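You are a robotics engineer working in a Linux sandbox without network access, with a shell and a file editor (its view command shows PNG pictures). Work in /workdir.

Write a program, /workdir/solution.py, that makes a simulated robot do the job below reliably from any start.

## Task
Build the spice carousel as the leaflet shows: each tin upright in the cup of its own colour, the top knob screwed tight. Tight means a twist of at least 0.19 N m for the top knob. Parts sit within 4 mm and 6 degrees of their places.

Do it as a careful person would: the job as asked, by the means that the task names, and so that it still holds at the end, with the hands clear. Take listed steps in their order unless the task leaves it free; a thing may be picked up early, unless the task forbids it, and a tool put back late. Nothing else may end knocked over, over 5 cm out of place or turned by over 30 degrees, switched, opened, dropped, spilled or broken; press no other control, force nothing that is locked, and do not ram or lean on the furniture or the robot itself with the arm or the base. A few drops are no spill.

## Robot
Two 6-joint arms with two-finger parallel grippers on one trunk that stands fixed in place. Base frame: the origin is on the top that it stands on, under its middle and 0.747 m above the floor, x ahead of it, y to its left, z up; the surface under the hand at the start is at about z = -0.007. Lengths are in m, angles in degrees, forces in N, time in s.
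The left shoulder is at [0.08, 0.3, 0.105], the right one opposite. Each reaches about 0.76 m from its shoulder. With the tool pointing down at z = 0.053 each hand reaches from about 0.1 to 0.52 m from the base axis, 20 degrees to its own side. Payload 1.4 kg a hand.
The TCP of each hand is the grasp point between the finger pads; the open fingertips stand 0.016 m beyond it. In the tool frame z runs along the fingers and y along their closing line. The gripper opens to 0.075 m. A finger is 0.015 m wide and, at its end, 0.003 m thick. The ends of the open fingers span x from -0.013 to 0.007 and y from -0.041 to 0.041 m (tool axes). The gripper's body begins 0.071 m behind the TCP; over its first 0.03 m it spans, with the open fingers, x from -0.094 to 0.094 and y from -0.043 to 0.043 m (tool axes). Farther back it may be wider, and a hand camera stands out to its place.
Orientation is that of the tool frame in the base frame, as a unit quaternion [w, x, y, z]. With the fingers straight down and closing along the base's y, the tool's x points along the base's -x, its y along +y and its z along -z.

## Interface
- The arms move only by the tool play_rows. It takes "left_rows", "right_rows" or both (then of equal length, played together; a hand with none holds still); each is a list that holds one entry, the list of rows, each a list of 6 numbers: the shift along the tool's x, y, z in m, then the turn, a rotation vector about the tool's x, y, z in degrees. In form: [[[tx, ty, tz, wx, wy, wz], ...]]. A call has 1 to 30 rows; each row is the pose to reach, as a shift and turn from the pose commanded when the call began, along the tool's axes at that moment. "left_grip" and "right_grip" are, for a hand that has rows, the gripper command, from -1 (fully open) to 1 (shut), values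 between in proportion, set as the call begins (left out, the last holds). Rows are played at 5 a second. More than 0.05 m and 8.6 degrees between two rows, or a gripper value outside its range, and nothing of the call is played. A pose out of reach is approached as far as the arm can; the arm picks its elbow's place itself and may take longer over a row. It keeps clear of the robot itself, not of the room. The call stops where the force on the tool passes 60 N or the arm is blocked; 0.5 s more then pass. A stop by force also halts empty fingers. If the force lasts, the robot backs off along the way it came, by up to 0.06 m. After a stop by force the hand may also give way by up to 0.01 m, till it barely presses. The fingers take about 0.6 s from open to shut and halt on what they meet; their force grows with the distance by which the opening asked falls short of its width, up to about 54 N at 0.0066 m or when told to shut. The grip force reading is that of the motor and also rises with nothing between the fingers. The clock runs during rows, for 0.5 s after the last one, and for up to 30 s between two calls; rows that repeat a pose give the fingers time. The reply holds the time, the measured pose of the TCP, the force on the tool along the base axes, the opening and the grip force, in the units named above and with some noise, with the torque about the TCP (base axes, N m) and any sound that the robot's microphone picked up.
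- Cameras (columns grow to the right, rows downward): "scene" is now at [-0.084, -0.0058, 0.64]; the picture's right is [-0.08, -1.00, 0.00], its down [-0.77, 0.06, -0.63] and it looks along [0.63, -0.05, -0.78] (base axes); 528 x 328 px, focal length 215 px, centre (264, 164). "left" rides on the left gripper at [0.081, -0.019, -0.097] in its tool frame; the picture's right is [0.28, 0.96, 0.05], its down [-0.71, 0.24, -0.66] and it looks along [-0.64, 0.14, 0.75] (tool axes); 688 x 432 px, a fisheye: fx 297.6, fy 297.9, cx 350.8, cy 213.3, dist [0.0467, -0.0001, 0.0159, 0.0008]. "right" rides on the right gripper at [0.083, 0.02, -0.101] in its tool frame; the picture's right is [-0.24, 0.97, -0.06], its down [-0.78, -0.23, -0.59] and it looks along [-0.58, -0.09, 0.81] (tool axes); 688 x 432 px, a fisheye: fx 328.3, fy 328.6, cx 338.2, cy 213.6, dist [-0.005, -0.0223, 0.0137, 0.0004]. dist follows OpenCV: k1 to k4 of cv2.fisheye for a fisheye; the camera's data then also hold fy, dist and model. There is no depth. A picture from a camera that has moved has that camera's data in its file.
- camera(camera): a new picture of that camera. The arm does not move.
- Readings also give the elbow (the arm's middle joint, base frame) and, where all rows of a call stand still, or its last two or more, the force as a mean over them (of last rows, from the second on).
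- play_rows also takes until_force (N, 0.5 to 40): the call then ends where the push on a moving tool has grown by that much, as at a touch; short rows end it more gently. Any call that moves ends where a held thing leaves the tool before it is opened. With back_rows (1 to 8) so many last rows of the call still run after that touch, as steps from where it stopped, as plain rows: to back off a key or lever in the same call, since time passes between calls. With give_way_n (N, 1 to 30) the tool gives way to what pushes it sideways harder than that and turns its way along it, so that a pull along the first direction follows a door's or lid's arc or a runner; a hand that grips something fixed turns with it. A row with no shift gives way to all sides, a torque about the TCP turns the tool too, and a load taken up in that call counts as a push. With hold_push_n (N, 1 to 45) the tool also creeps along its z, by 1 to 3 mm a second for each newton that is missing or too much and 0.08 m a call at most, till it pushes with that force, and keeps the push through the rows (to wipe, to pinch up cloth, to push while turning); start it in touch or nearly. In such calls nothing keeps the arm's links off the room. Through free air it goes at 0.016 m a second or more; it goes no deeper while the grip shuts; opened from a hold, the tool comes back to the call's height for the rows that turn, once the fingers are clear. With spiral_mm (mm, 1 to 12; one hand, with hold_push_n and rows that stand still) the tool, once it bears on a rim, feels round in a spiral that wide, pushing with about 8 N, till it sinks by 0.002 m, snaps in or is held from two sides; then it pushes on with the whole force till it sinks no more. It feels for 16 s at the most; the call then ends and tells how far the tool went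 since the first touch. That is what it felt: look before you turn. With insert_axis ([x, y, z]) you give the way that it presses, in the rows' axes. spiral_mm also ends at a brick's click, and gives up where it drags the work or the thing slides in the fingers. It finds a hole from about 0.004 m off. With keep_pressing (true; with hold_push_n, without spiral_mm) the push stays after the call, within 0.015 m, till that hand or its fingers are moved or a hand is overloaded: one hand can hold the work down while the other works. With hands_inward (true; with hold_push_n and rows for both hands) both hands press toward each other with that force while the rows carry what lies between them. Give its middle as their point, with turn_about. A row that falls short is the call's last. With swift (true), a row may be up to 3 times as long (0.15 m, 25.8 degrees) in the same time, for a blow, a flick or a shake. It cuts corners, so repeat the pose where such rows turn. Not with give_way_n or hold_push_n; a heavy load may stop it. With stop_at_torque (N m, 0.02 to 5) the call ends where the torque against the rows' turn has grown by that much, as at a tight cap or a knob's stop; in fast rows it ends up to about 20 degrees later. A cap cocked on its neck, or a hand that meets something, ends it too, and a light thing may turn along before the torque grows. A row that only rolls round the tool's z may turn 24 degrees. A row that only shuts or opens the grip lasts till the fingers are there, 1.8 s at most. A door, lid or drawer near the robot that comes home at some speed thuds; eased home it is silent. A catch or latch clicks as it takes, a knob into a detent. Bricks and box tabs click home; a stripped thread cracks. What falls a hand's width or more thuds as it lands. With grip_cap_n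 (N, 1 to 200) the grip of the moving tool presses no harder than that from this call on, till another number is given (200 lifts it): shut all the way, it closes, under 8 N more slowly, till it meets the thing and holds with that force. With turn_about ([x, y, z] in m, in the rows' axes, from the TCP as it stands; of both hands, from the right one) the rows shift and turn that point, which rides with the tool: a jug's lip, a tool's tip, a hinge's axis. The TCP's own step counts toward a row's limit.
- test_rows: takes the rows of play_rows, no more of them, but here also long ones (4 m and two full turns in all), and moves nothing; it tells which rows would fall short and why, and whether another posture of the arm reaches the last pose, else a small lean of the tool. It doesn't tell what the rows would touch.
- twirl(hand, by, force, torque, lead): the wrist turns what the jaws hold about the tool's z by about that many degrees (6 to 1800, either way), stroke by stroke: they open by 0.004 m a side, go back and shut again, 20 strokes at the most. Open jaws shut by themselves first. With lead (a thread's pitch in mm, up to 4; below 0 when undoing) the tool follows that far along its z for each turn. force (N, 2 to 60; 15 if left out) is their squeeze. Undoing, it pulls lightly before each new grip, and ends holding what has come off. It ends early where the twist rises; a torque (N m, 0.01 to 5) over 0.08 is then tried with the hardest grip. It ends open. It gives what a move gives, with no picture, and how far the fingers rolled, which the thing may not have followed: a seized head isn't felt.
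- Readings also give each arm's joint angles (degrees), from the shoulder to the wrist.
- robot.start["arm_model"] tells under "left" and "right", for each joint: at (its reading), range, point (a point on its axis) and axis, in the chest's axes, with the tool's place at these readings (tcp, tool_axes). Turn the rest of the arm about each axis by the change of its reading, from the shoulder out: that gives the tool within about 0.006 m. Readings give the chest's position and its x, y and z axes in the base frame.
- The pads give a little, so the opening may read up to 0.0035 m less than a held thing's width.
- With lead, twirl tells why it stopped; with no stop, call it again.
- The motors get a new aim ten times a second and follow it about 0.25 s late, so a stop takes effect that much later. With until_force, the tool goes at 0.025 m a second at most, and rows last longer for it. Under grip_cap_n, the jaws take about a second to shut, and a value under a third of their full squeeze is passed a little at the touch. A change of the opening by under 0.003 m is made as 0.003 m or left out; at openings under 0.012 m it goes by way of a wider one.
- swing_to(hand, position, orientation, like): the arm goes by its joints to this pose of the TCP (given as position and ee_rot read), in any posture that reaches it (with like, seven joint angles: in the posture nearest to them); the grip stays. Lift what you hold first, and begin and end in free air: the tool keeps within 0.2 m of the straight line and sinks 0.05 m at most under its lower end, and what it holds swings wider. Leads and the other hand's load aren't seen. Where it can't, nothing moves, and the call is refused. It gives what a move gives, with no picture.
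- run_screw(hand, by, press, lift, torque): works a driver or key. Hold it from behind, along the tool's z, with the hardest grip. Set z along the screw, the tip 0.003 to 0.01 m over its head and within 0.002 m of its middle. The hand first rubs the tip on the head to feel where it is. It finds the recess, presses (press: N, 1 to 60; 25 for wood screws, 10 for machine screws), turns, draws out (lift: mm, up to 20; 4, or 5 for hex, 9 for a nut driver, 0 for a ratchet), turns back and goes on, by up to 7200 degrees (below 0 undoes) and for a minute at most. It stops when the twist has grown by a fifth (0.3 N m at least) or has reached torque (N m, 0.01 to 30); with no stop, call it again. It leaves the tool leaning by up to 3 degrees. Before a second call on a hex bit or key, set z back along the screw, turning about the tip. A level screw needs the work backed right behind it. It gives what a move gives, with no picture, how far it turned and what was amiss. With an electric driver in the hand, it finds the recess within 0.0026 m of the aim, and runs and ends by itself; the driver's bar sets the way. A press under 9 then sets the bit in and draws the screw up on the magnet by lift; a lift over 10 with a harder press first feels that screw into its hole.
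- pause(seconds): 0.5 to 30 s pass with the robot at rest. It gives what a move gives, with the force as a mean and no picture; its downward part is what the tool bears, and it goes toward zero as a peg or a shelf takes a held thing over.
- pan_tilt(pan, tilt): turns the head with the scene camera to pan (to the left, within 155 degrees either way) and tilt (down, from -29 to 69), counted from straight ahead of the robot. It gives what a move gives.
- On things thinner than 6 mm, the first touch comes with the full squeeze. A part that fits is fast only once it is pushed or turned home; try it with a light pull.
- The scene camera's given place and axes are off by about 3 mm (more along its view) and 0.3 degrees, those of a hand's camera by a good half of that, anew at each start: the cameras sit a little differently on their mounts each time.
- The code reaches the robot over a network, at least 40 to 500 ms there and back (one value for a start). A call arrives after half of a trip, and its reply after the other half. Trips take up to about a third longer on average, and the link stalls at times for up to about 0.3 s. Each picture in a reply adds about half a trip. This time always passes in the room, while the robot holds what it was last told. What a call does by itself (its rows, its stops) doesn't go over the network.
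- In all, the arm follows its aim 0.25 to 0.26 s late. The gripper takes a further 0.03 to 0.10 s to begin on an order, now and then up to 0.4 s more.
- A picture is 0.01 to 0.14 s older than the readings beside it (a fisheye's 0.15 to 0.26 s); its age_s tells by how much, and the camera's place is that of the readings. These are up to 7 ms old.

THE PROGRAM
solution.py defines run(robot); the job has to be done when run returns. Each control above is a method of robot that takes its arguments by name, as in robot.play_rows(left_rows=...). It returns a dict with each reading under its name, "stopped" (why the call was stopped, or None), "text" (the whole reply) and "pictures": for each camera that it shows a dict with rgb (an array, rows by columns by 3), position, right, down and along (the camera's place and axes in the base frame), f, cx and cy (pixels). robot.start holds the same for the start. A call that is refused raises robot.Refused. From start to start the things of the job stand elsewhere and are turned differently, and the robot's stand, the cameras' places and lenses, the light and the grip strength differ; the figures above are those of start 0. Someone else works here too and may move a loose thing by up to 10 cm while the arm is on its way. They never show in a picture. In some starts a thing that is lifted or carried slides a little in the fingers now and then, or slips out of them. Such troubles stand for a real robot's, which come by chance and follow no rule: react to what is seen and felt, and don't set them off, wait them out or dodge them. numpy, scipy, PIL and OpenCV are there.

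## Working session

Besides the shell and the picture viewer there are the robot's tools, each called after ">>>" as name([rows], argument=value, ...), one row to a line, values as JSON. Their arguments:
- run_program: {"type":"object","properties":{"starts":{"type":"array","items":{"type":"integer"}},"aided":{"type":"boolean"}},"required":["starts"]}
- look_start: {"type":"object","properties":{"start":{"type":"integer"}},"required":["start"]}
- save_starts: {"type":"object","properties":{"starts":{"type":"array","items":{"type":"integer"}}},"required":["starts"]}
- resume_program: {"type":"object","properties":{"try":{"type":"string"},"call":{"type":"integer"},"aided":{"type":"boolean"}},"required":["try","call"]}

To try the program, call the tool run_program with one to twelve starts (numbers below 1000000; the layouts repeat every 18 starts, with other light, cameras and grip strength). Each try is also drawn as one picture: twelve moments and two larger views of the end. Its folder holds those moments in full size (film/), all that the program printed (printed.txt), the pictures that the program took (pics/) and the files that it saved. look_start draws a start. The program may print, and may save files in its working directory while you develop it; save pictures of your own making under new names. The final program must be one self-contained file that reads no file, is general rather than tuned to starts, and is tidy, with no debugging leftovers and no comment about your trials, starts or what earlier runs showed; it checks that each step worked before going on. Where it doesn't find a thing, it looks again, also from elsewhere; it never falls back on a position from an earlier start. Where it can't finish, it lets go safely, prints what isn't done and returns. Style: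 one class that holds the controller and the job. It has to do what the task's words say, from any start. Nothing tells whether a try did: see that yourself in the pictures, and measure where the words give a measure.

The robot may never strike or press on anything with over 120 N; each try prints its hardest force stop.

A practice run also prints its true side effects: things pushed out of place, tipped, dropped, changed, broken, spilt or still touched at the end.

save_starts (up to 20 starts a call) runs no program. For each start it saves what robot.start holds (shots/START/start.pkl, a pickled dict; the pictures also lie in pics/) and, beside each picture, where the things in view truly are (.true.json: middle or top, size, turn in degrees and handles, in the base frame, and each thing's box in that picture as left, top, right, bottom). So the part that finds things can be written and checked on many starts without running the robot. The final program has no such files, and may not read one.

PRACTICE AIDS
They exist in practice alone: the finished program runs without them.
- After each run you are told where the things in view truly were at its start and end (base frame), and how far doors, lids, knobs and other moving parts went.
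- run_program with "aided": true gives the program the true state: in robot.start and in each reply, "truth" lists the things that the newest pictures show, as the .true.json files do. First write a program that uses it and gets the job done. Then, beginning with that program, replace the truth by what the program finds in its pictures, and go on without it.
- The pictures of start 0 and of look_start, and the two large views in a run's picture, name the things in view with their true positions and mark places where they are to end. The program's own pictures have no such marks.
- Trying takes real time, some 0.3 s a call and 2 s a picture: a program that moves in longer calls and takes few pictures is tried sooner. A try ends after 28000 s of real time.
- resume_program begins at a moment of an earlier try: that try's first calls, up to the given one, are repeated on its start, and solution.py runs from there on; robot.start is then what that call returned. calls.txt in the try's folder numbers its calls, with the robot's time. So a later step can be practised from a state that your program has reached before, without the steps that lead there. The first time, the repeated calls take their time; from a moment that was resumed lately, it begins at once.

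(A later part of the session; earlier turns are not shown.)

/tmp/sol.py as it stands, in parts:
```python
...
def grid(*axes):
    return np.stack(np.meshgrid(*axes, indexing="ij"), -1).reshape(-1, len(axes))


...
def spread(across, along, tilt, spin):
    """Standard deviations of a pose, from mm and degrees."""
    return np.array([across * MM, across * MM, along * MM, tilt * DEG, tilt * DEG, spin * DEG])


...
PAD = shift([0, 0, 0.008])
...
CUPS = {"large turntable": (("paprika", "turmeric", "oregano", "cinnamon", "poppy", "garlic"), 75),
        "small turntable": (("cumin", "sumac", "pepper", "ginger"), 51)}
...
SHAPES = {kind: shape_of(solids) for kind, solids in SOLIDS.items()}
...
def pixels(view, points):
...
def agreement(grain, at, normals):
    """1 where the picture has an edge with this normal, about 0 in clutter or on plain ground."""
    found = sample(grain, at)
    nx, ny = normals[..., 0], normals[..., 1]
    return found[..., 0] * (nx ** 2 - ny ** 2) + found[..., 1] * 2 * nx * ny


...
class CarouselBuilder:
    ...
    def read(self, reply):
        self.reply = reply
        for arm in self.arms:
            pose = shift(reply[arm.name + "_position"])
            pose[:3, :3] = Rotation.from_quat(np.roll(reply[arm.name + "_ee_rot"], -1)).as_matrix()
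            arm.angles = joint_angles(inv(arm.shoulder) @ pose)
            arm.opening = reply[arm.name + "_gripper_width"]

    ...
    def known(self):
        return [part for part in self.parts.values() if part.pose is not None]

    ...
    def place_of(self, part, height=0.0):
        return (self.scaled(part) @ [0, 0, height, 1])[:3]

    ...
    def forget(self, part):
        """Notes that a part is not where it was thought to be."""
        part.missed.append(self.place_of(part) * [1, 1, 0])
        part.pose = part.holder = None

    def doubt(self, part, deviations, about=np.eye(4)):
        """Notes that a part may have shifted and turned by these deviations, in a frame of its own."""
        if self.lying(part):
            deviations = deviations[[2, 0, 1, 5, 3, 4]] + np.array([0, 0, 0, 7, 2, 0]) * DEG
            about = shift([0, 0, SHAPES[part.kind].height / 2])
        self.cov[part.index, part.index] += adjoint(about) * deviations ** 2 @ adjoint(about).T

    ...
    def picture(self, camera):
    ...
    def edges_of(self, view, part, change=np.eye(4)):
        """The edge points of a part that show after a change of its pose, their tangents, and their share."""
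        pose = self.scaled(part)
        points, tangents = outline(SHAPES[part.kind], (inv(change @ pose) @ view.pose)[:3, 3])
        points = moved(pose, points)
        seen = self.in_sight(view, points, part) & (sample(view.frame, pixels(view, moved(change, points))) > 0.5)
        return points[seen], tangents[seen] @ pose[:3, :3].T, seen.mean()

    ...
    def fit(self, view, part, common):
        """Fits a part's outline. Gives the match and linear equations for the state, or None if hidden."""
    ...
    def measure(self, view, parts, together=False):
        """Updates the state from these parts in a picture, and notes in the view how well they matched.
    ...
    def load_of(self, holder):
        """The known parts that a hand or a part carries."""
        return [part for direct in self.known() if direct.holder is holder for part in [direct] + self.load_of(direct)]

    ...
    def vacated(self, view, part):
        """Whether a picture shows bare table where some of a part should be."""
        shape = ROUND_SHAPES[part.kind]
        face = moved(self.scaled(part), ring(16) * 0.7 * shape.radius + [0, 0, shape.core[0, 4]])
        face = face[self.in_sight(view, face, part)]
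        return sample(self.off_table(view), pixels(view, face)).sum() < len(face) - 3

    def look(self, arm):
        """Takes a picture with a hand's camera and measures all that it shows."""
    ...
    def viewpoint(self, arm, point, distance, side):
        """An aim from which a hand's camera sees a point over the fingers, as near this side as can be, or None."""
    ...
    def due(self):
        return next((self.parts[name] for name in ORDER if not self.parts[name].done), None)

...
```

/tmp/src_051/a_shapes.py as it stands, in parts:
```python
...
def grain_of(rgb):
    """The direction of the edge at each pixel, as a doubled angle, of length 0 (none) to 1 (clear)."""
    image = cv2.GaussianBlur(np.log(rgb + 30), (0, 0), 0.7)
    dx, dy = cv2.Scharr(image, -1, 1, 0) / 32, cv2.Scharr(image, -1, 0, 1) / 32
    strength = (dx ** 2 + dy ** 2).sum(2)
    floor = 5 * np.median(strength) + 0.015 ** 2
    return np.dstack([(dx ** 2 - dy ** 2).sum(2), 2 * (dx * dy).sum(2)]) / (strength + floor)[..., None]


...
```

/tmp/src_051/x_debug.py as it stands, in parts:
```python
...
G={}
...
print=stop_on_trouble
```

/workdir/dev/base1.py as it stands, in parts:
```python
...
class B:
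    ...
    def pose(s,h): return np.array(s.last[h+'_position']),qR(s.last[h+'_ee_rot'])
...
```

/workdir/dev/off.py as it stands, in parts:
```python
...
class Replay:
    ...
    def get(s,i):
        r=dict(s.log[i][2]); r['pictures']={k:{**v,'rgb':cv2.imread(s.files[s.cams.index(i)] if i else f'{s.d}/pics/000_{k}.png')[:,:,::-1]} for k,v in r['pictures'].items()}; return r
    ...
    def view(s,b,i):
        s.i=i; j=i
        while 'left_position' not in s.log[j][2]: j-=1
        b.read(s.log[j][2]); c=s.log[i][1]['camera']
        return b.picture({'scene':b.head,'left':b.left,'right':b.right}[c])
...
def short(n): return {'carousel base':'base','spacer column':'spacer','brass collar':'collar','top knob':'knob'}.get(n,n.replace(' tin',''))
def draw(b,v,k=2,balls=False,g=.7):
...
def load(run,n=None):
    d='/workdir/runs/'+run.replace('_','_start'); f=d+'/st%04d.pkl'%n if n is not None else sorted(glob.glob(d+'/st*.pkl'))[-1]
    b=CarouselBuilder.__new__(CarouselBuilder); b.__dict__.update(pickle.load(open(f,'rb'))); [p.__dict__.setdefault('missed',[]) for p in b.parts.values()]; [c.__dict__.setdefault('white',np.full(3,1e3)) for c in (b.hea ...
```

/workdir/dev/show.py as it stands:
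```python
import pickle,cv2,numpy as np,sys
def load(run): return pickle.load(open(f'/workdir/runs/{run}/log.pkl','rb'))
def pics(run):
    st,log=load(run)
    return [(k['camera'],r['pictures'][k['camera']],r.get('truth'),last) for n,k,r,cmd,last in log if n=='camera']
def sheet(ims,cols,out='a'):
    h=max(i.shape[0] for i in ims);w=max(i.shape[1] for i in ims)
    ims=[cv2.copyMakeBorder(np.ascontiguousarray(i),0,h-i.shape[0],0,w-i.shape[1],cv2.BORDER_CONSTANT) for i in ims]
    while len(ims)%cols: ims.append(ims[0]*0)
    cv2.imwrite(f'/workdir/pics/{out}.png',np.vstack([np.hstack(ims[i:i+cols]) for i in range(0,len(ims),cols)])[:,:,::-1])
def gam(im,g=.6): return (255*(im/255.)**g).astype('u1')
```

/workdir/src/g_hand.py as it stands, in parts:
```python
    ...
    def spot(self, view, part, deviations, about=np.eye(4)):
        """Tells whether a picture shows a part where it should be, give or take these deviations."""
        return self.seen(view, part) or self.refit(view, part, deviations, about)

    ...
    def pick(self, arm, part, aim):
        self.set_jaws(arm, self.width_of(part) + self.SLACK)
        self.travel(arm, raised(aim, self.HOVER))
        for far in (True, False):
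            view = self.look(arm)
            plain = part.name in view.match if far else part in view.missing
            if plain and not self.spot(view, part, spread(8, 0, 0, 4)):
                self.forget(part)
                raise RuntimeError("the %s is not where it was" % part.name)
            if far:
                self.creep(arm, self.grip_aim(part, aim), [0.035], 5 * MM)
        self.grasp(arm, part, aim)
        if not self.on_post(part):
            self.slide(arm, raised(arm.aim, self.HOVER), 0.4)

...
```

View /workdir/pics/a.png

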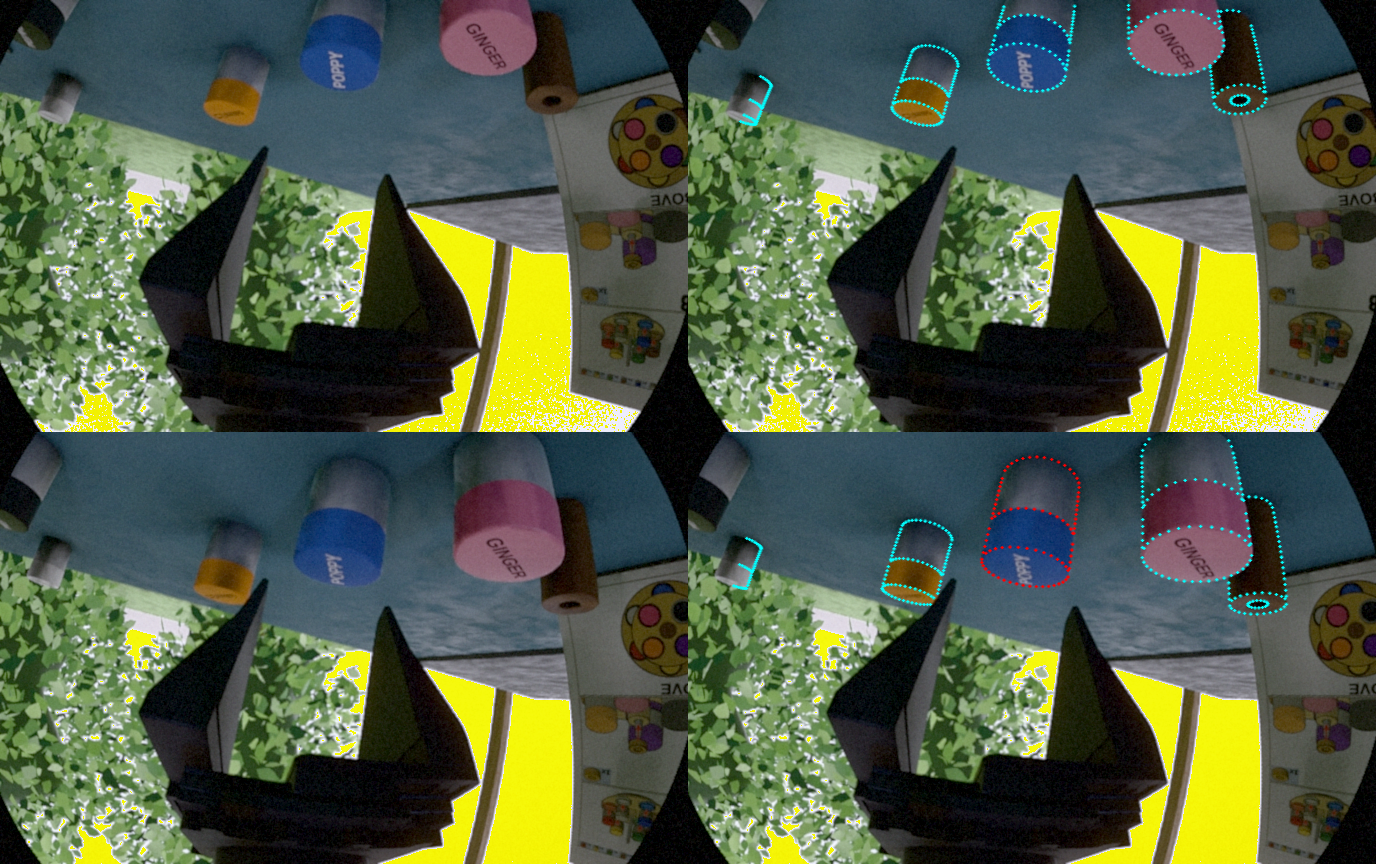

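```bash
cd /workdir/dev && export OMP_NUM_THREADS=1 && cat > gr.py <<'E'
# dataset of fitted outlines (present) in hand views: stores picture file, at, normals, match
from off import *
import sol
out=[]
runs=sorted(glob.glob('/workdir/runs/05[01]_start*'))[int(sys.argv[1])::2]
last={}
ag=sol.agreement
def spy(g,at,n):
    if at.ndim==2: last['x']=(at,n)
    return ag(g,at,n)
sol.agreement=spy
for d in runs:
    run=d.split('/')[-1]; R=Replay(run)
    for f in sorted(glob.glob(d+'/st*.pkl')):
        n=int(f[-8:-4]); b=load(run.replace('start',''),n); b.robot=R
        if not (b.left.aligned and b.right.aligned): continue
        held=any(b.load_of(a) for a in b.arms)
        cs=[c for c in R.cams if c>n and R.log[c][1]['camera']!='scene'][:1 if held else 2]
        for c in cs:
            if c>n+25: continue
            v=R.view(b,c)
            for p in b.known():
                if p.holder is v.camera: b.doubt(p,2*b.SLIP,inv(p.pose)@PAD)
            b.measure(v,b.known())
            T={short(t['name']):t for t in R.log[c][2].get('truth') or []}
            for p in b.known():
                if p.name in v.match and p.name in T:
                    e=b.place_of(p,SHAPES[p.kind].height/2)-[0,0,b.state[1]]-T[p.name]['centre']
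                    if norm(e[:2])<0.005:
                        ft=b.fit(v,p,None)
                        if ft: out.append(dict(run=run,c=c,file=R.files[R.cams.index(c)],name=p.name,at=last['x'][0],n=last['x'][1],m=ft.match,share=ft.share,due=p is b.due(),held=p.holder is v.camera,dist=norm(v.pose[:3,3]-b.place_of(p)),pic={k:v.picture[k] for k in('f','cx','cy')}))
    print(run,len(out),flush=True)
pickle.dump(out,open('/tmp/gr%s.pkl'%sys.argv[1],'wb'))
E
(time python gr.py 0) > /tmp/g0.txt 2>&1 & (python gr.py 1 > /tmp/g1.txt 2>&1); wait; tail -n 5 /tmp/g0.txt /tmp/g1.txt
```

```text
==> /tmp/g0.txt <==
051_start165 3181

real	3m4.125s
user	2m49.073s
sys	0m4.349s

==> /tmp/g1.txt <==
051_start156 2115
051_start158 2116
051_start161 2373
051_start164 2709
051_start167 3014
```

```bash
cd /workdir/dev && export OMP_NUM_THREADS=1 && cat > gr2.py <<'E'
from off import *
D=pickle.load(open('/tmp/gr0.pkl','rb'))+pickle.load(open('/tmp/gr1.pkl','rb'))
print(len(D))
D=[d for d in D if d['share']>0.5]
for lab,sel in (('due loose',lambda d:d['due'] and not d['held']),('held',lambda d:d['held']),('other',lambda d:not d['due'] and not d['held'])):
    X=[d for d in D if sel(d)]; m=np.array([d['m'] for d in X]); print(lab,len(X),np.percentile(m,[0,1,2,5,10,25,50,75]))
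    for d in sorted(X,key=lambda d:d['m'])[:22]: print('   ',d['run'],d['c'],d['name'],'%.2f share %.2f dist %.2f'%(d['m'],d['share'],d['dist']))
E
python gr2.py
```

```text
6195
due loose 655 [0.285 0.394 0.514 0.576 0.636 0.717 0.783 0.839]
    051_start167 51 ball race 0.28 share 0.92 dist 0.59
    051_start152 55 ball race 0.35 share 0.78 dist 0.39
    051_start152 55 ball race 0.35 share 0.78 dist 0.39
    051_start165 400 poppy 0.37 share 1.00 dist 0.17
    051_start165 316 poppy 0.38 share 1.00 dist 0.17
    050_start150 231 turmeric 0.38 share 0.88 dist 0.21
    051_start165 428 poppy 0.39 share 1.00 dist 0.17
    051_start165 344 poppy 0.40 share 1.00 dist 0.17
    051_start165 372 poppy 0.41 share 1.00 dist 0.17
    051_start165 456 poppy 0.41 share 1.00 dist 0.17
    051_start152 51 ball race 0.43 share 0.88 dist 0.63
    050_start150 68 ball race 0.50 share 0.58 dist 0.47
    051_start165 163 large turntable 0.51 share 0.94 dist 0.42
    051_start165 342 poppy 0.51 share 0.77 dist 0.20
    050_start145 51 ball race 0.51 share 1.00 dist 0.62
    051_start165 342 poppy 0.51 share 0.77 dist 0.20
    050_start149 68 ball race 0.51 share 0.76 dist 0.51
    051_start165 426 poppy 0.52 share 0.78 dist 0.20
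    051_start165 426 poppy 0.52 share 0.78 dist 0.20
    051_start165 454 poppy 0.52 share 0.80 dist 0.20
    051_start165 454 poppy 0.52 share 0.80 dist 0.20
    051_start164 628 pepper 0.53 share 1.00 dist 0.21
held 283 [0.387 0.497 0.519 0.56  0.601 0.647 0.709 0.764]
    051_start164 609 cumin 0.39 share 0.99 dist 0.15
    050_start150 584 ginger 0.44 share 0.96 dist 0.16
    051_start164 487 garlic 0.48 share 1.00 dist 0.17
    051_start161 624 knob 0.50 share 0.92 dist 0.15
    051_start164 753 knob 0.51 share 1.00 dist 0.15
    050_start151 560 collar 0.51 share 0.96 dist 0.13
    051_start164 665 sumac 0.52 share 0.95 dist 0.16
    051_start157 361 garlic 0.53 share 1.00 dist 0.16
    051_start162 508 cumin 0.54 share 1.00 dist 0.16
    051_start164 638 pepper 0.55 share 0.94 dist 0.16
    051_start161 161 large turntable 0.55 share 0.90 dist 0.14
    051_start157 510 sumac 0.55 share 0.90 dist 0.15
    051_start162 260 paprika 0.55 share 1.00 dist 0.17
    050_start150 309 oregano 0.56 share 1.00 dist 0.16
    051_start152 602 knob 0.56 share 0.94 dist 0.15
    051_start162 291 cinnamon 0.56 share 0.98 dist 0.17
    051_start164 428 oregano 0.57 share 1.00 dist 0.17
    050_start145 663 knob 0.57 share 1.00 dist 0.14
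    051_start161 437 small turntable 0.57 share 0.91 dist 0.15
    050_start150 333 garlic 0.57 share 1.00 dist 0.15
    050_start150 552 sumac 0.58 share 1.00 dist 0.15
    051_start167 147 large turntable 0.58 share 0.88 dist 0.14
other 3708 [0.012 0.378 0.419 0.486 0.542 0.626 0.712 0.787]
    051_start157 55 spacer 0.01 share 0.74 dist 0.56
    051_start157 55 spacer 0.01 share 0.74 dist 0.56
    050_start159 183 small turntable 0.10 share 0.72 dist 0.55
    050_start151 141 sumac 0.13 share 0.86 dist 0.46
    050_start154 61 garlic 0.20 share 0.88 dist 1.04
    050_start159 191 garlic 0.20 share 1.00 dist 0.53
    051_start165 62 small turntable 0.21 share 0.68 dist 0.65
    051_start152 62 poppy 0.21 share 0.54 dist 0.39
    051_start152 62 poppy 0.22 share 0.54 dist 0.39
    051_start153 282 garlic 0.23 share 0.52 dist 0.59
    051_start161 323 cumin 0.25 share 0.71 dist 0.47
    051_start152 55 cumin 0.26 share 0.91 dist 0.41
    050_start159 181 small turntable 0.26 share 0.94 dist 0.56
    051_start153 205 cinnamon 0.27 share 1.00 dist 0.52
    051_start153 205 cinnamon 0.27 share 1.00 dist 0.52
    051_start152 55 cumin 0.27 share 0.92 dist 0.41
    051_start164 220 spacer 0.29 share 0.86 dist 0.37
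    051_start157 70 collar 0.30 share 0.65 dist 0.36
    050_start159 244 oregano 0.30 share 1.00 dist 0.53
    051_start165 51 spacer 0.31 share 0.58 dist 0.76
    051_start165 159 ginger 0.31 share 0.87 dist 0.54
    051_start167 319 cumin 0.31 share 0.56 dist 0.55
```

```bash
cd /workdir/dev && export OMP_NUM_THREADS=1 && cat > gr3.py <<'E'
from off import *
D=pickle.load(open('/tmp/gr0.pkl','rb'))+pickle.load(open('/tmp/gr1.pkl','rb'))
D=[d for d in D if d['share']>0.5 and d['dist']<0.3 and (d['due'] or d['held'])]
seen=set(); ims=[]
for d in sorted(D,key=lambda d:d['m']):
    if (d['run'],d['name']) in seen: continue
    seen.add((d['run'],d['name']))
    im=gam(cv2.imread(d['file'])[:,:,::-1],.7); c=d['at'].mean(0).astype(int); x0=np.clip(c[0]-85,0,688-170); y0=np.clip(c[1]-85,0,432-170)
    cr=cv2.resize(im[y0:y0+170,x0:x0+170],None,fx=2,fy=2,interpolation=cv2.INTER_CUBIC)
    for u in d['at']: cv2.circle(cr,tuple((((u-[x0,y0]+.5)*2-.5)*16).astype(int).tolist()),12,(0,255,255),-1,cv2.LINE_AA,4)
    cv2.putText(cr,'%s %s %.2f'%(d['run'][-3:],d['name'],d['m']),(4,330),0,.5,(255,255,0),1); ims.append(cr)
    if len(ims)==12: break
sheet(ims,4)
E
python gr3.py
```

```text
(no output)
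```

View /workdir/pics/a.png

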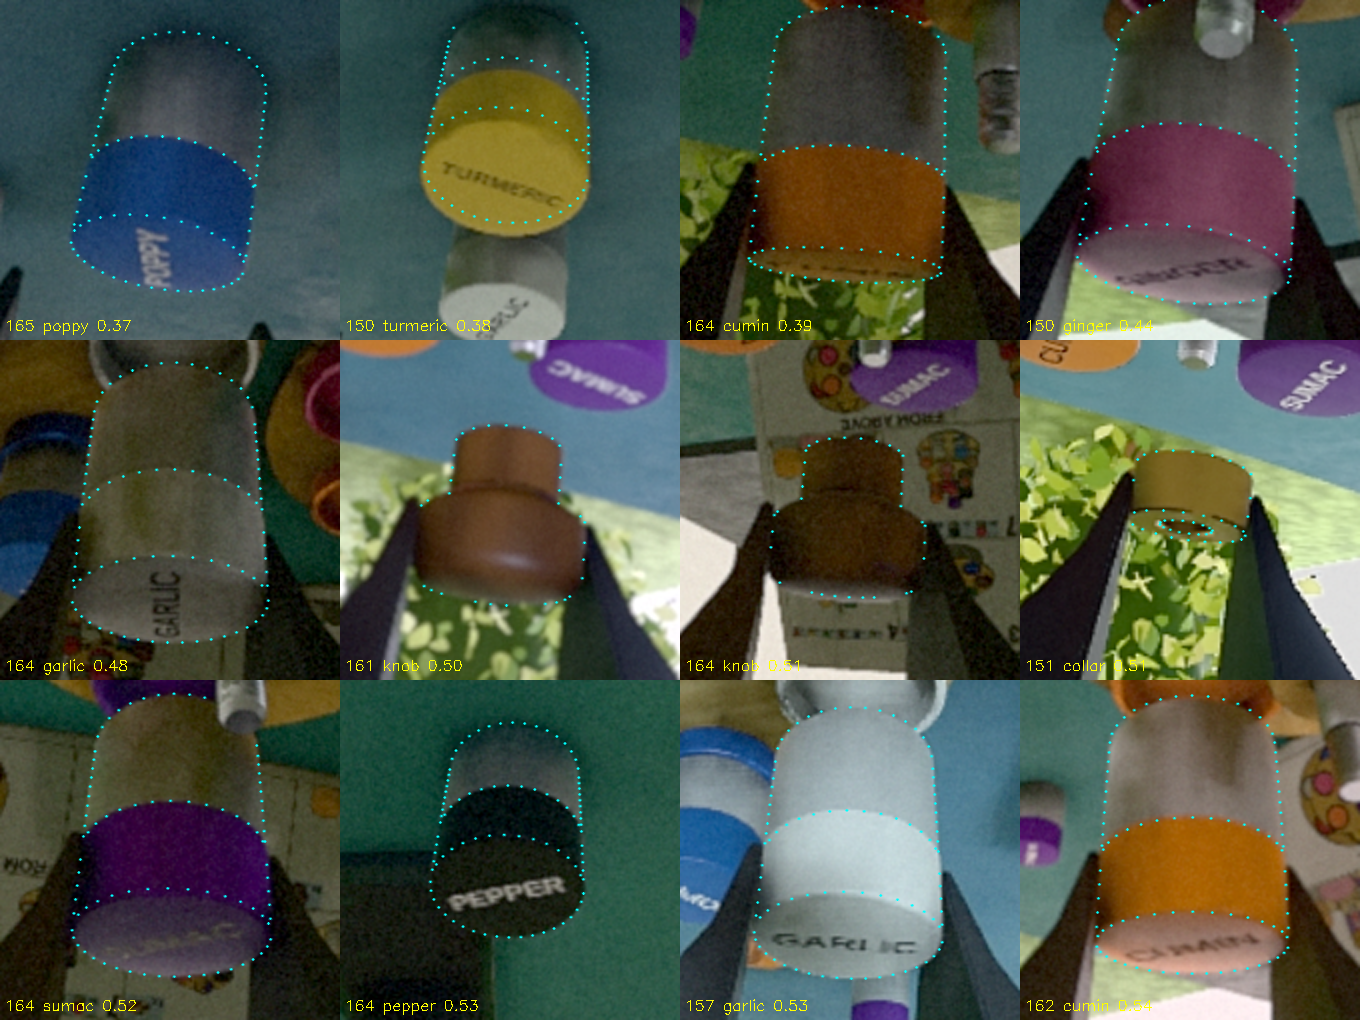

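```bash
cd /workdir/dev && export OMP_NUM_THREADS=1 && cat > gr4.py <<'E'
from off import *
from collections import defaultdict
D=pickle.load(open('/tmp/gr0.pkl','rb'))+pickle.load(open('/tmp/gr1.pkl','rb'))
F=defaultdict(dict)
for d in D:
    if d['share']>0.5 and not (d['run'][-3:]=='150' and d['c']==231): F[d['file']][d['name']]=d
def parts(rgb,s):
    image = cv2.GaussianBlur(np.log(rgb + 30), (0, 0), s)
    dx, dy = cv2.Scharr(image, -1, 1, 0) / 32, cv2.Scharr(image, -1, 0, 1) / 32
    return np.dstack([(dx ** 2 - dy ** 2).sum(2), 2 * (dx * dy).sum(2)]),(dx ** 2 + dy ** 2).sum(2)
V={'now':(0.7,50,5,.015),'1.0':(1.0,50,5,.015),'1.3':(1.3,50,5,.013),'.7q30':(0.7,30,7,.015),'1.0q30':(1.0,30,7,.015),'1.0q30b':(1.0,30,7,.012),'1.3q30':(1.3,30,7,.012)}
rng=np.random.default_rng(0); P=defaultdict(list); N=defaultdict(list); meta=[]; fl=[]
loc=grid(np.arange(-6,7,1.),np.arange(-6,7,1.))
for f in list(F)[::2]+[f for f in list(F)[1::2] if '164' in f or '165' in f]:
    rgb=cv2.imread(f)[:,:,::-1].astype(np.float32); G={s:parts(rgb,s) for s in (0.7,1.0,1.3)}
    fl.append((f,np.sqrt(5*np.median(G[0.7][1]))))
    gs={k:G[s][0]/(G[s][1]+a*np.percentile(G[s][1][::3,::3],q)+c*c)[...,None] for k,(s,q,a,c) in V.items()}
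    for d in F[f].values():
        meta.append(d); a=rng.uniform(0,7); o=rng.uniform(14,45)*np.array([np.cos(a),np.sin(a)])
        for k,g in gs.items():
            g=np.float32(g); P[k].append(agreement(g,d['at'],d['n']).mean()); N[k].append(agreement(g,d['at']+(loc+o)[:,None],d['n']).mean(1).max())
print('floor',np.percentile([x for _,x in fl],[0,10,50,75,90,97,100]).round(4).tolist())
for lab,sel in (('near',np.array([d['dist']<0.25 for d in meta])),('far',np.array([d['dist']>=0.25 for d in meta]))):
    print(lab,sel.sum())
    for k in V: print('  %-8s'%k,'pos',np.percentile(np.array(P[k])[sel],[0,.5,1,2,5,25,50]),'neg',np.percentile(np.array(N[k])[sel],[50,75,90,97,99,100]))
for i,d in enumerate(meta):
    if d['dist']<.25 and d['m']<.5: print(d['run'],d['c'],d['name'],np.array([P[k][i] for k in V]),dict(fl)[d['file']].round(3))
E
time python gr4.py
```

```text
floor [0.0163, 0.037, 0.0551, 0.0731, 0.0904, 0.1042, 0.1173]
near 1028
  now      pos [0.369 0.407 0.492 0.523 0.569 0.687 0.76 ] neg [0.099 0.177 0.262 0.344 0.406 0.501]
  1.0      pos [0.405 0.434 0.504 0.547 0.583 0.696 0.769] neg [0.104 0.191 0.279 0.37  0.411 0.511]
  1.3      pos [0.425 0.443 0.489 0.54  0.585 0.693 0.769] neg [0.11  0.2   0.291 0.382 0.418 0.555]
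  .7q30    pos [0.435 0.485 0.543 0.57  0.623 0.731 0.8  ] neg [0.114 0.201 0.29  0.379 0.435 0.529]
  1.0q30   pos [0.481 0.521 0.55  0.595 0.639 0.742 0.811] neg [0.123 0.214 0.307 0.402 0.456 0.549]
  1.0q30b  pos [0.484 0.524 0.551 0.596 0.642 0.744 0.814] neg [0.125 0.215 0.31  0.404 0.46  0.553]
  1.3q30   pos [0.474 0.535 0.557 0.601 0.644 0.744 0.813] neg [0.131 0.229 0.331 0.413 0.474 0.603]
far 1371
  now      pos [0.127 0.301 0.351 0.388 0.456 0.606 0.694] neg [0.12  0.198 0.279 0.37  0.433 0.594]
  1.0      pos [0.134 0.285 0.332 0.379 0.451 0.602 0.692] neg [0.124 0.206 0.286 0.378 0.449 0.596]
  1.3      pos [0.137 0.263 0.312 0.368 0.435 0.588 0.675] neg [0.126 0.212 0.291 0.384 0.46  0.589]
  .7q30    pos [0.124 0.316 0.369 0.422 0.487 0.645 0.733] neg [0.134 0.22  0.301 0.401 0.453 0.616]
  1.0q30   pos [0.135 0.298 0.349 0.404 0.491 0.642 0.733] neg [0.14  0.229 0.312 0.412 0.471 0.62 ]
  1.0q30b  pos [0.135 0.299 0.35  0.407 0.492 0.644 0.735] neg [0.142 0.231 0.316 0.416 0.472 0.623]
  1.3q30   pos [0.143 0.276 0.328 0.393 0.478 0.63  0.724] neg [0.148 0.238 0.324 0.426 0.487 0.613]
050_start150 584 ginger [0.438 0.463 0.468 0.52  0.552 0.555 0.568] 0.084
051_start165 316 poppy [0.381 0.418 0.433 0.448 0.498 0.501 0.533] 0.094
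051_start165 372 poppy [0.406 0.433 0.442 0.485 0.524 0.527 0.552] 0.094
051_start165 428 poppy [0.389 0.423 0.439 0.455 0.5   0.503 0.535] 0.094
051_start164 391 oregano [0.488 0.551 0.592 0.534 0.598 0.601 0.644] 0.097
051_start164 487 garlic [0.482 0.512 0.532 0.517 0.548 0.549 0.569] 0.092
051_start164 609 cumin [0.387 0.426 0.447 0.457 0.502 0.504 0.534] 0.113
051_start164 1088 paprika [0.493 0.535 0.556 0.557 0.6   0.603 0.628] 0.109
051_start165 344 poppy [0.4   0.429 0.437 0.471 0.51  0.513 0.537] 0.094
051_start165 400 poppy [0.369 0.405 0.425 0.435 0.481 0.484 0.516] 0.094
051_start165 456 poppy [0.411 0.442 0.453 0.486 0.526 0.53  0.553] 0.095
051_start164 948 paprika [0.492 0.521 0.535 0.549 0.577 0.579 0.596] 0.109
real	0m53.164s
user	0m50.382s
sys	0m1.919s
```

```bash
cd /workdir/dev && export OMP_NUM_THREADS=1 && python - <<'E'
s=open('gr4.py').read()
s=s.replace("V={'now'","V={'now':(0.7,1),'c.06':(0.7,.06),'c.05':(0.7,.05),'c.04':(0.7,.04),'1c.05':(1.0,.05),'1c.04':(1.0,.04),'1c.03':(1.0,.03)}\n_={'now'")
s=s.replace("a*np.percentile(G[s][1][::3,::3],q)+c*c)[...,None] for k,(s,q,a,c)","min(5*np.median(G[s][1][::3,::3]),c*c)+.015**2)[...,None] for k,(s,c)")
open('gr5.py','w').write(s)
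E
python gr5.py & python - <<'E'
from off import *
fl=[]
for f in glob.glob('/workdir/runs/05*/pics/*scene.png')[::5]:
    rgb=cv2.imread(f).astype(np.float32)
    image = cv2.GaussianBlur(np.log(rgb + 30), (0, 0), .7)
    dx, dy = cv2.Scharr(image, -1, 1, 0) / 32, cv2.Scharr(image, -1, 0, 1) / 32
    fl.append(np.sqrt(5*np.median((dx ** 2 + dy ** 2).sum(2))))
print('scene',len(fl),np.percentile(fl,[0,10,50,75,90,100]))
E
wait
```

```text
scene 367 [0.025 0.032 0.042 0.05  0.057 0.073]
floor [0.0163, 0.037, 0.0551, 0.0731, 0.0904, 0.1042, 0.1173]
near 1028
  now      pos [0.369 0.407 0.492 0.523 0.569 0.687 0.76 ] neg [0.099 0.177 0.262 0.344 0.406 0.501]
  c.06     pos [0.466 0.516 0.534 0.577 0.615 0.708 0.775] neg [0.104 0.185 0.271 0.346 0.407 0.502]
  c.05     pos [0.498 0.538 0.555 0.592 0.632 0.722 0.784] neg [0.108 0.192 0.277 0.351 0.418 0.513]
  c.04     pos [0.531 0.559 0.582 0.601 0.653 0.737 0.796] neg [0.117 0.2   0.291 0.369 0.428 0.54 ]
  1c.05    pos [0.484 0.524 0.55  0.584 0.624 0.719 0.786] neg [0.112 0.197 0.286 0.371 0.416 0.516]
  1c.04    pos [0.5   0.557 0.573 0.596 0.643 0.733 0.796] neg [0.117 0.206 0.297 0.379 0.429 0.545]
  1c.03    pos [0.517 0.584 0.597 0.618 0.663 0.754 0.812] neg [0.125 0.218 0.308 0.396 0.448 0.589]
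far 1371
  now      pos [0.127 0.301 0.351 0.388 0.456 0.606 0.694] neg [0.12  0.198 0.279 0.37  0.433 0.594]
  c.06     pos [0.127 0.313 0.36  0.414 0.49  0.635 0.713] neg [0.126 0.207 0.286 0.377 0.437 0.594]
  c.05     pos [0.127 0.317 0.36  0.422 0.501 0.647 0.725] neg [0.129 0.212 0.291 0.383 0.444 0.594]
  c.04     pos [0.125 0.323 0.361 0.429 0.508 0.663 0.74 ] neg [0.136 0.221 0.299 0.4   0.451 0.606]
  1c.05    pos [0.134 0.29  0.343 0.397 0.483 0.63  0.71 ] neg [0.131 0.216 0.294 0.39  0.458 0.596]
  1c.04    pos [0.134 0.298 0.346 0.407 0.493 0.641 0.723] neg [0.136 0.223 0.299 0.404 0.469 0.596]
  1c.03    pos [0.135 0.304 0.352 0.415 0.501 0.655 0.74 ] neg [0.145 0.234 0.313 0.415 0.473 0.613]
050_start150 584 ginger [0.438 0.515 0.549 0.582 0.533 0.571 0.607] 0.084
051_start165 316 poppy [0.381 0.478 0.511 0.543 0.515 0.557 0.599] 0.094
051_start165 372 poppy [0.406 0.514 0.552 0.59  0.541 0.587 0.633] 0.094
051_start165 428 poppy [0.389 0.488 0.522 0.558 0.521 0.566 0.615] 0.094
051_start164 391 oregano [0.488 0.59  0.618 0.643 0.633 0.668 0.699] 0.097
051_start164 487 garlic [0.482 0.534 0.551 0.568 0.552 0.573 0.592] 0.092
051_start164 609 cumin [0.387 0.528 0.557 0.585 0.551 0.583 0.614] 0.113
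051_start164 1088 paprika [0.493 0.624 0.648 0.671 0.645 0.675 0.7  ] 0.109
051_start165 344 poppy [0.4   0.503 0.537 0.571 0.529 0.573 0.616] 0.094
051_start165 400 poppy [0.369 0.466 0.498 0.531 0.5   0.541 0.583] 0.094
051_start165 456 poppy [0.411 0.524 0.562 0.601 0.549 0.596 0.643] 0.095
051_start164 948 paprika [0.492 0.606 0.628 0.647 0.616 0.641 0.663] 0.109
```

```bash
cd /workdir && python - <<'E'
import re
s=open('src/a_shapes.py').read()
s=s.replace("floor = 5 * np.median(strength) + 0.015 ** 2","floor = min(5 * np.median(strength), 0.05 ** 2) + 0.015 ** 2")
open('src/a_shapes.py','w').write(s)
s=open('src/g_hand.py').read()
old='''        for far in (True, False):
            view = self.look(arm)
            plain = part.name in view.match if far else part in view.missing
            if plain and not self.spot(view, part, spread(8, 0, 0, 4)):
                self.forget(part)
                raise RuntimeError("the %s is not where it was" % part.name)
            if far:
'''
new='''        seen = False
        for far in (True, False):
            view = self.look(arm)
            plain = part.name in view.match if far else part in view.missing
            if plain and not self.spot(view, part, spread(8, 0, 0, 4)) and (not seen or self.vacated(view, part)):
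                self.forget(part)
                raise RuntimeError("the %s is not where it was" % part.name)
            if far:
                seen = self.seen(view, part)
'''
assert old in s or new in s
open('src/g_hand.py','w').write(s.replace(old,new))
E
grep -n "floor =" src/a_shapes.py; for n in 152 162 164; do echo == $n; grep -n -B3 -A22 "audit" runs/051_start$n/out.txt | cut -c1-170; done; cat src/f_plan.py
```

```text
131:    floor = min(5 * np.median(strength), 0.05 ** 2) + 0.015 ** 2
== 152
362- 788 1530  inspect left (324 217 197)
363- 792 1536   base E(-0.6 0.2 1.3)t0 size 1.021
364- 792 1536   spot knob 0.71 #160 E(-0.1 0.7 1.0)t0 off(0.5 0.6 0.6)0.1
365: 795 1546  audit ['sumac']
366- 795 1546 STEP sumac size 1.021 cpu 54
367- 795 1546  review sumac
368- 795 1546  inspect left (361 253 131)
369- 795 1546   base E(-0.6 0.2 1.3)t0 size 1.021
370- 795 1546  inspect left (361 253 131)
371- 795 1546   base E(-0.6 0.2 1.3)t0 size 1.021
372- 795 1546  inspect left (361 253 131)
373- 795 1546   base E(-0.6 0.2 1.3)t0 size 1.021
374- 795 1546  inspect right (361 253 131)
375- 795 1546   base E(-0.6 0.2 1.3)t0 size 1.021
376- 795 1546  inspect right (361 253 131)
377- 795 1546   base E(-0.6 0.2 1.3)t0 size 1.021
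378- 795 1546  inspect right (361 253 131)
379- 795 1546   base E(-0.6 0.2 1.3)t0 size 1.021
380- 795 1546  forget sumac (361 253 131)
381- 795 1546 STEP sumac size 1.021 cpu 54
382- 797 1548   find scene unknown ['sumac']
383- 802 1556  inspect left (361 253 0)
384- 807 1568   base E(-1.0 -0.6 1.5)t0 size 1.021
385- 807 1568  inspect left (361 253 0)
386- 811 1575   base E(-1.0 -0.5 1.5)t0 size 1.021
387- 811 1575  inspect right (361 253 0)
== 162
381- 857 1496  inspect left (380 194 189)
382- 861 1502   base E(-4.6 -1.2 2.8)t0 size 0.986
383- 861 1502   spot knob 0.71 #182 E(-3.9 -0.7 1.0)t0 off(0.4 0.4 -0.3)1.0
384: 864 1512  audit ['sumac']
385- 864 1512 STEP sumac size 0.986 cpu 56
386- 864 1512  review sumac
387- 864 1512  inspect left (429 202 127)
388- 864 1512   base E(-4.6 -1.2 2.8)t0 size 0.986
389- 864 1512  inspect left (429 202 127)
390- 864 1512   base E(-4.6 -1.2 2.8)t0 size 0.986
391- 864 1512  inspect left (429 202 127)
392- 864 1512   base E(-4.6 -1.2 2.8)t0 size 0.986
393- 864 1512  inspect right (429 202 127)
394- 864 1512   base E(-4.6 -1.2 2.8)t0 size 0.986
395- 864 1512  inspect right (429 202 127)
396- 864 1512   base E(-4.6 -1.2 2.8)t0 size 0.986
397- 864 1512  inspect right (429 202 127)
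398- 864 1512   base E(-4.6 -1.2 2.8)t0 size 0.986
399- 864 1512  forget sumac (429 202 127)
400- 864 1512 STEP sumac size 0.986 cpu 57
401- 866 1513   find scene unknown ['sumac']
402- 871 1519  inspect left (429 202 0)
403- 876 1530   base E(-4.6 -1.4 2.9)t0 size 0.986
404- 876 1530  inspect left (429 202 0)
405- 880 1537   base E(-4.5 -1.3 2.9)t0 size 0.986
406- 880 1537  inspect right (429 202 0)
== 164
423- 925 1610  inspect left (322 167 194)
424- 929 1615   base E(-4.9 1.3 3.5)t0 size 1.007
425- 929 1615   spot knob 0.64 #186 E(-4.5 1.5 2.7)t0 off(0.2 0.3 0.6)0.7
426: 932 1624  audit ['sumac']
427- 932 1624 STEP sumac size 1.007 cpu 58
428- 932 1624  review sumac
429- 932 1624  inspect left (371 162 129)
430- 932 1624   base E(-4.9 1.3 3.5)t0 size 1.007
431- 932 1624  inspect left (371 162 129)
432- 932 1624   base E(-4.9 1.3 3.5)t0 size 1.007
433- 932 1624  inspect left (371 162 129)
434- 932 1624   base E(-4.9 1.3 3.5)t0 size 1.007
435- 932 1624  inspect right (371 162 129)
436- 932 1624   base E(-4.9 1.3 3.5)t0 size 1.007
437- 932 1624  inspect right (371 162 129)
438- 932 1624   base E(-4.9 1.3 3.5)t0 size 1.007
439- 932 1624  inspect right (371 162 129)
440- 932 1624   base E(-4.9 1.3 3.5)t0 size 1.007
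441- 932 1624  forget sumac (371 162 129)
442- 932 1624 STEP sumac size 1.007 cpu 59
443- 934 1626   find scene unknown ['sumac']
444- 939 1632  inspect left (371 162 0)
445- 944 1643   base E(-4.8 1.3 3.5)t0 size 1.007
446- 944 1643  inspect left (371 162 0)
447- 948 1650   base E(-4.8 1.3 3.6)t0 size 1.007
448- 948 1650  inspect right (371 162 0)

    # ------------------------------------------------------------ planning

    def obstacles(self, without=None):
        """Upright cylinders (x, y, radius, foot, top) around the stand and the parts that are not held."""
        solids = [(x, y, radius, 0, top) for x, y, radius, top in STAND]
        for part in self.load_of(None):
            pose = self.scaled(part)
            for x, y, radius, foot, top in SHAPES[part.kind].hull if part is not without else ():
                ends = moved(pose, np.array([(x, y, foot), (x, y, top)]))
                lean = radius * norm(pose[:2, 2])
                solids.append((*ends.mean(0)[:2], np.hypot(radius * self.size, norm(ends[0, :2] - ends[1, :2]) / 2),
                               ends[:, 2].min() - lean, ends[:, 2].max() + lean))
        return np.array(solids)

    def gap_to_leaflet(self, balls):
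        """How far these balls are from the leaflet, which leans back, or from the table's far edge."""
        front = np.interp(balls[..., 1], self.MAP[1], ndimage.minimum_filter1d(self.front, 9))
        return (front + 0.45 * balls[..., 2] - balls[..., 0]) * 0.9 - balls[..., 3]

    def own_room(self, arm, commands, opening, load=()):
        """For each command, the gap between the arm and the robot itself, or to what the robot has refused."""
        upper, fore, wrist, hand = self.arm_balls(arm, [arm.shoulder @ pose for pose in chain(commands)], opening, load)
        gaps = [0.1 * norm((commands - barred)[:, 1:], axis=1) - 0.006 for barred in arm.barred]
        for balls, others in ((hand, upper), (hand, BODY[None]), (np.hstack([fore, wrist]), MAST[None])):
            apart = norm(balls[:, :, None, :3] - others[:, None, :, :3], axis=-1)
            gaps.append((apart - balls[..., 3:] - others[:, None, :, 3]).min((1, 2)) + 0.002)
        return np.nan_to_num(np.min(gaps, 0), nan=-1)

    def room(self, arm, aims, opening, solids, load=()):
        """For each aim, the least gap between the arm with its load and all else, and the joints' leeway."""
        angles = self.readings_for(arm, aims)
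        leeway, gaps = self.leeway(arm, angles), np.full(len(aims), -1.0)
        reached = leeway > -3 * DEG
        if not reached.any():
            return gaps, leeway
        upper, fore, wrist, hand = self.arm_balls(arm, self.links(arm, angles[reached]), opening, load)
        balls = np.concatenate([hand, wrist, fore, upper[:, 3:]], 1)
        out = np.hypot(balls[..., :1] - solids[:, 0], balls[..., 1:2] - solids[:, 1]) - solids[:, 2]
        up = np.maximum(balls[..., 2:3] - solids[:, 4], solids[:, 3] - balls[..., 2:3])
        gap = np.where((out > 0) & (up > 0), np.hypot(out, up), np.maximum(out, up)) - balls[..., 3:]
        straddled = norm(aims[reached, None, :2] - solids[:, :2], axis=-1) < 0.01
        gap[:, FINGER_BALLS] += straddled[:, None]
        floor = balls[..., 2] - balls[..., 3]
        floor[:, FINGER_BALLS] += 0.015
        gap = np.min([gap.min(2), floor + 0.003, self.gap_to_leaflet(balls)], 0).min(1)
        gaps[reached] = np.minimum(gap, self.own_room(arm, angles[reached], opening, load))
        return gaps, leeway

    def ease(self, arm, aims, heights, opening, solids):
        """How well a hand can go up and down over each aim: 1 is with ease, 0 not at all."""
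        gaps, leeway = self.room(arm, raised(aims, np.array(heights)[:, None]).reshape(-1, 6), opening, solids)
        ease = np.minimum(np.minimum(gaps / 0.016, leeway / (12 * DEG)), 1).reshape(len(heights), -1).min(0)
        _, reach, _, yaw, pitch, _ = self.to_polar(arm, aims).T
        aside = (reach < 0.25) & (pitch > 25 * DEG)  # there the camera has more room beside the shoulder
        strain = np.interp(reach, (0.18, 0.26, 0.4, 0.8), (0.12, 0, 0, 0.32))
        return ease * (1 - 0.05 * (abs(yaw) - aside) ** 2 - strain)

    def heading(self, part):
        """Where the top of a lying part points."""
        return np.arctan2(*self.frame_of(part)[1::-1, 2])

    def best_aim(self, arm, part, grips, point, heights, solids=None):
        """The aim with which a hand best holds a part on a point, and its ease. All grips must suit its yaw.

        A lying part is taken by its ends or its flanks, and best so that the same grip can stand it up.
        """
        yaws, favour = self.YAWS + self.whim(), self.whim(len(self.YAWS))
        if self.lying(part):
            yaws = self.heading(part) + np.array([0, np.pi]) + part.by_ends * np.pi / 2
            favour = abs(grips[0][4] + np.array([90, -90]) * DEG) < 56 * DEG
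        aims = [holding(grip, point, yaws) for grip in grips]
        solids = self.obstacles(part) if solids is None else solids
        ease = np.min([self.ease(arm, each, heights, self.width_of(part) + self.SLACK, solids) for each in aims], 0)
        ease += favour * (ease > self.enough)
        return aims[0][ease.argmax()], ease.max()

    @property
    def enough(self):
        """The ease from which an aim is used. After setbacks, narrower places are tried."""
        return 0.3 / (1 + 0.5 * self.setbacks) - 0.01 * min(self.unreached, 12)

    def whim(self, count=None):
        """Chance that enters a choice after setbacks, so that what has failed is not just repeated."""
        return self.random.uniform(0, 0.15 * np.clip(self.setbacks - 1, 0, 4), count)

    def route(self, arm, aim):
        """Closely spaced aims that lead a hand to this one, clear of everything. A load is carried low."""
        solids, load = self.obstacles(), self.load_of(arm)
        ends = np.array([arm.aim, aim])
        end_gaps, end_leeway = self.room(arm, ends, arm.opening, solids, load)
        least = min(3 * DEG, end_leeway.min() - 0.3 * DEG)

        def free(path, margin):
            away = norm(path[:, None, :3] - ends[:, :3], axis=-1)
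            wanted = np.minimum((np.maximum(end_gaps, -0.03) + 0.2 * away - 0.002).min(1), margin)
            gaps, leeway = self.room(arm, path, arm.opening, solids, load)
            plain = (path[:, 2] < 0.42) & (path[:, 4] < 70 * DEG) & (abs(path[:, 5]) < 30 * DEG)
            return (gaps > wanted) & (leeway > least) & (plain | (away.min(1) < 0.05))

        heights = (0.08, 0.13, 0.16, 0.2, 0.24, 0.28) if load else (0.28, 0.25, 0.22, 0.18, 0.14)
        for attempt in range(200):
            corners = np.linspace(*self.to_polar(arm, ends), 3)[[0, 0, 1, 2, 2]]
            vias = corners[1:4]
            vias[:, 2] = max(*vias[:, 2], heights[attempt % len(heights)])
            scatter = min(attempt // len(heights) / 25, 1) * np.array([0.2, 0.06, 0.02, 0.5, 0.25, 0])
            vias += self.random.normal(size=(3, 6)) * scatter
            yaw = np.interp(vias[:, 2], (0.14, 0.21, 0.3), (110, 55, 35)) * DEG
            vias[:, 3] = np.clip(vias[:, 3], -yaw, yaw)
            vias[:, 1] = np.clip(vias[:, 1], 0.15, max(0.52, *corners[::4, 1]))
            pitch = np.interp(vias[:, 2], (0.1, 0.14, 0.21, 0.33), (-50, 0, 22, 50)) * DEG
            vias[:, 4] = np.maximum(vias[:, 4], pitch + 2.5 * np.clip(vias[:, 1] - 0.4, 0, 0.12))
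            path = self.from_polar(arm, rounded(corners))
            if self.leeway(arm, self.readings_for(arm, path)).min() > least and free(path, 0.021).all():
                return path[1:]
        return self.detour(arm, self.readings_for(arm, ends), free)

    def detour(self, arm, ends, free):
        """Joins two postures of an arm: grows a tree of free ways from each toward the other, then cuts corners."""
        def aims_at(angles):
            return np.array([aim_of(tool) for tool in self.links(arm, angles)[6]])

        def advance(start, target):
            leg = np.linspace(start, target, int(norm(target - start) / (2 * DEG)) + 2)[1:]
            reached = np.logical_and.accumulate(free(aims_at(leg), margin))
            return leg[reached], reached[-1]

        trees = [[end[None]] for end in ends]
        easy = self.readings_for(arm, self.polar_aim(arm, 0, 0.36, 0.3, 0, 48))
        for attempt, margin in enumerate(np.linspace(0.02, 0.011, 900)):
            first, second = trees[attempt % 2], trees[1 - attempt % 2]
            target = first[self.random.integers(len(first))][-1] + self.random.normal(size=6) * 14 * DEG
            target[1:] += self.random.uniform() ** 2 * (easy - target)[1:]
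            for tree in (first, second):
                way = tree[norm(np.array([way[-1] for way in tree]) - target, axis=1).argmin()]
                leg, joined = advance(way[-1], target)
                if not len(leg):
                    break
                tree.append(np.vstack([way, leg]))
                target = leg[-1]
            if joined:
                break
        else:
            raise RuntimeError("there is no free way for the %s hand" % arm.name)
        way = np.vstack([trees[0][-1], trees[1][-1][::-1]])
        for _ in range(40):
            start, end = np.sort(self.random.integers(len(way), size=2))
            leg, joined = advance(way[start], way[end])
            if joined:
                way = np.vstack([way[:start + 1], leg, way[end + 1:]])
        return aims_at(way[1:])

    def travel(self, arm, aim):
        """Brings a hand to an aim with the other one parked, and looks round before it comes down."""
        self.park(self.right if arm is self.left else self.left)
        path = self.route(arm, aim)
        arm.parked, arm.trim = False, np.zeros(6)
        most = 3 * len(path) // 4
        self.follow(arm, path[:most], 0.8 if self.load_of(arm) else 1)
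        self.check_hold(arm)
        if not self.glance():
            raise RuntimeError("something has been moved")
        self.follow(arm, path[most:], 0.8)

    def park(self, arm):
        if not arm.parked:
            arm.trim = np.zeros(6)
            self.follow(arm, self.route(arm, self.polar_aim(arm, 128, 0.47, 0.24, 0, 45)))
            arm.parked = True

    def viewpoint(self, arm, point, distance, side):
        """An aim from which a hand's camera sees a point over the fingers, as near this side as can be, or None."""
        bearing = np.arctan2(*(point - arm.shoulder[:3, 3])[1::-1])
        yaw, pitch, share = grid(np.arange(-90, 91, 15), np.arange(-20, 61, 10), (1, 0.85, 0.7, 0.55)).T
        aims = np.c_[np.zeros((len(yaw), 3)), bearing + yaw * DEG, pitch * DEG, 0 * yaw]
        sight = np.outer(share * distance, [0, -0.28, 1])
        aims[:, :3] = point - moved(tool_pose(aims) @ arm.mount, sight[:, None])[:, 0]
        gaps, leeway = self.room(arm, aims, FULL_OPENING, self.obstacles(), self.load_of(arm))
        free = (gaps > 0.035) & (leeway > 6 * DEG)
        return aims[free][(abs(yaw - side) - 70 * share + 0.1 * abs(pitch - 30))[free].argmin()] if free.any() else None

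    def free_spots(self, part):
        """Places on the table where a part can be set down, the best first."""
        spots = grid(*[axis[::2] for axis in self.MAP], [0])
        spots = spots[self.on_table(spots, 7) & (spots[:, 0] > 0.1)]
        radius = SHAPES[part.kind].radius * self.size
        solids = np.vstack([self.obstacles(part), self.carousel()])
        gap = (norm(spots[:, None, :2] - solids[:, :2], axis=-1) - solids[:, 2]).min(1)
        gap = np.minimum(gap, self.gap_to_leaflet(np.insert(spots, 3, 0, axis=1))) - radius
        worth = np.minimum(gap, 0.06) - 0.03 * norm(spots - self.place_of(part), axis=1)
        return spots[np.argsort(-worth)][gap[np.argsort(-worth)] > 0.018]

    def carousel(self):
        """The cylinder that the large turntable fills with its tins."""
        return np.r_[self.place_of(self.base)[:2], self.size * np.array([SHAPES["large turntable"].radius, 0, 0.093])]
```

```bash
cd /workdir/dev && export OMP_NUM_THREADS=1 && cat > vp2.py <<'E'
from off import *
ims=[]
for r,n in (('152',795),('162',864),('164',932)):
    b=load('051_'+r,n); R=Replay('051_start'+r); b.robot=R
    for name in CUPS['small turntable'][0]+('collar','knob'):
        p=b.parts[name]
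        print(r,name,[(h,d,sum(b.viewpoint(a,b.place_of(p,h*SHAPES[p.kind].height),d,0) is not None for a in b.arms)) for h in (0,0.5,1) for d in (0.22,0.28,0.34)])
    v=R.view(b,n); b.measure(v,b.known()); print({k:round(float(m),2) for k,m in v.match.items()}, b.edges_of(v,b.parts['sumac'])[2])
    c=(pixels(v,b.place_of(b.parts['sumac']))*4).astype(int); ims.append(draw(b,v,4)[max(c[1]-200,0):,max(c[0]-200,0):][:440,:440])
sheet(ims,3)
E
python vp2.py
```

```text
152 cumin [(0, 0.22, 1), (0, 0.28, 2), (0, 0.34, 2), (0.5, 0.22, 2), (0.5, 0.28, 2), (0.5, 0.34, 2), (1, 0.22, 2), (1, 0.28, 2), (1, 0.34, 2)]Traceback (most recent call last):
  File "/workdir/dev/vp2.py", line 7, in <module>
    print(r,name,[(h,d,sum(b.viewpoint(a,b.place_of(p,h*SHAPES[p.kind].height),d,0) is not None for a in b.arms)) for h in (0,0.5,1) for d in (0.22,0.28,0.34)])
                       ~~~^^^^^^^^^^^^^^^^^^^^^^^^^^^^^^^^^^^^^^^^^^^^^^^^^^^^^^^^^^^^^^^^^^^^^^^^^^^^^^^^^^^^^^
  File "/workdir/dev/vp2.py", line 7, in <genexpr>
    print(r,name,[(h,d,sum(b.viewpoint(a,b.place_of(p,h*SHAPES[p.kind].height),d,0) is not None for a in b.arms)) for h in (0,0.5,1) for d in (0.22,0.28,0.34)])
                                         ~~~~~~~~~~^^^^^^^^^^^^^^^^^^^^^^^^^^^
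  File "/tmp/sol.py", line 624, in place_of
    return (self.scaled(part) @ [0, 0, height, 1])[:3]
            ~~~~~~~~~~~^^^^^^
  File "/tmp/sol.py", line 621, in scaled
    return self.frame_of(part) @ np.diag([self.size] * 3 + [1])
           ~~~~~~~~~~~~~^^^^^^
  File "/tmp/sol.py", line 616, in frame_of
    raise RuntimeError("the %s has been lost" % holder.name)
RuntimeError: the sumac has been lost
```

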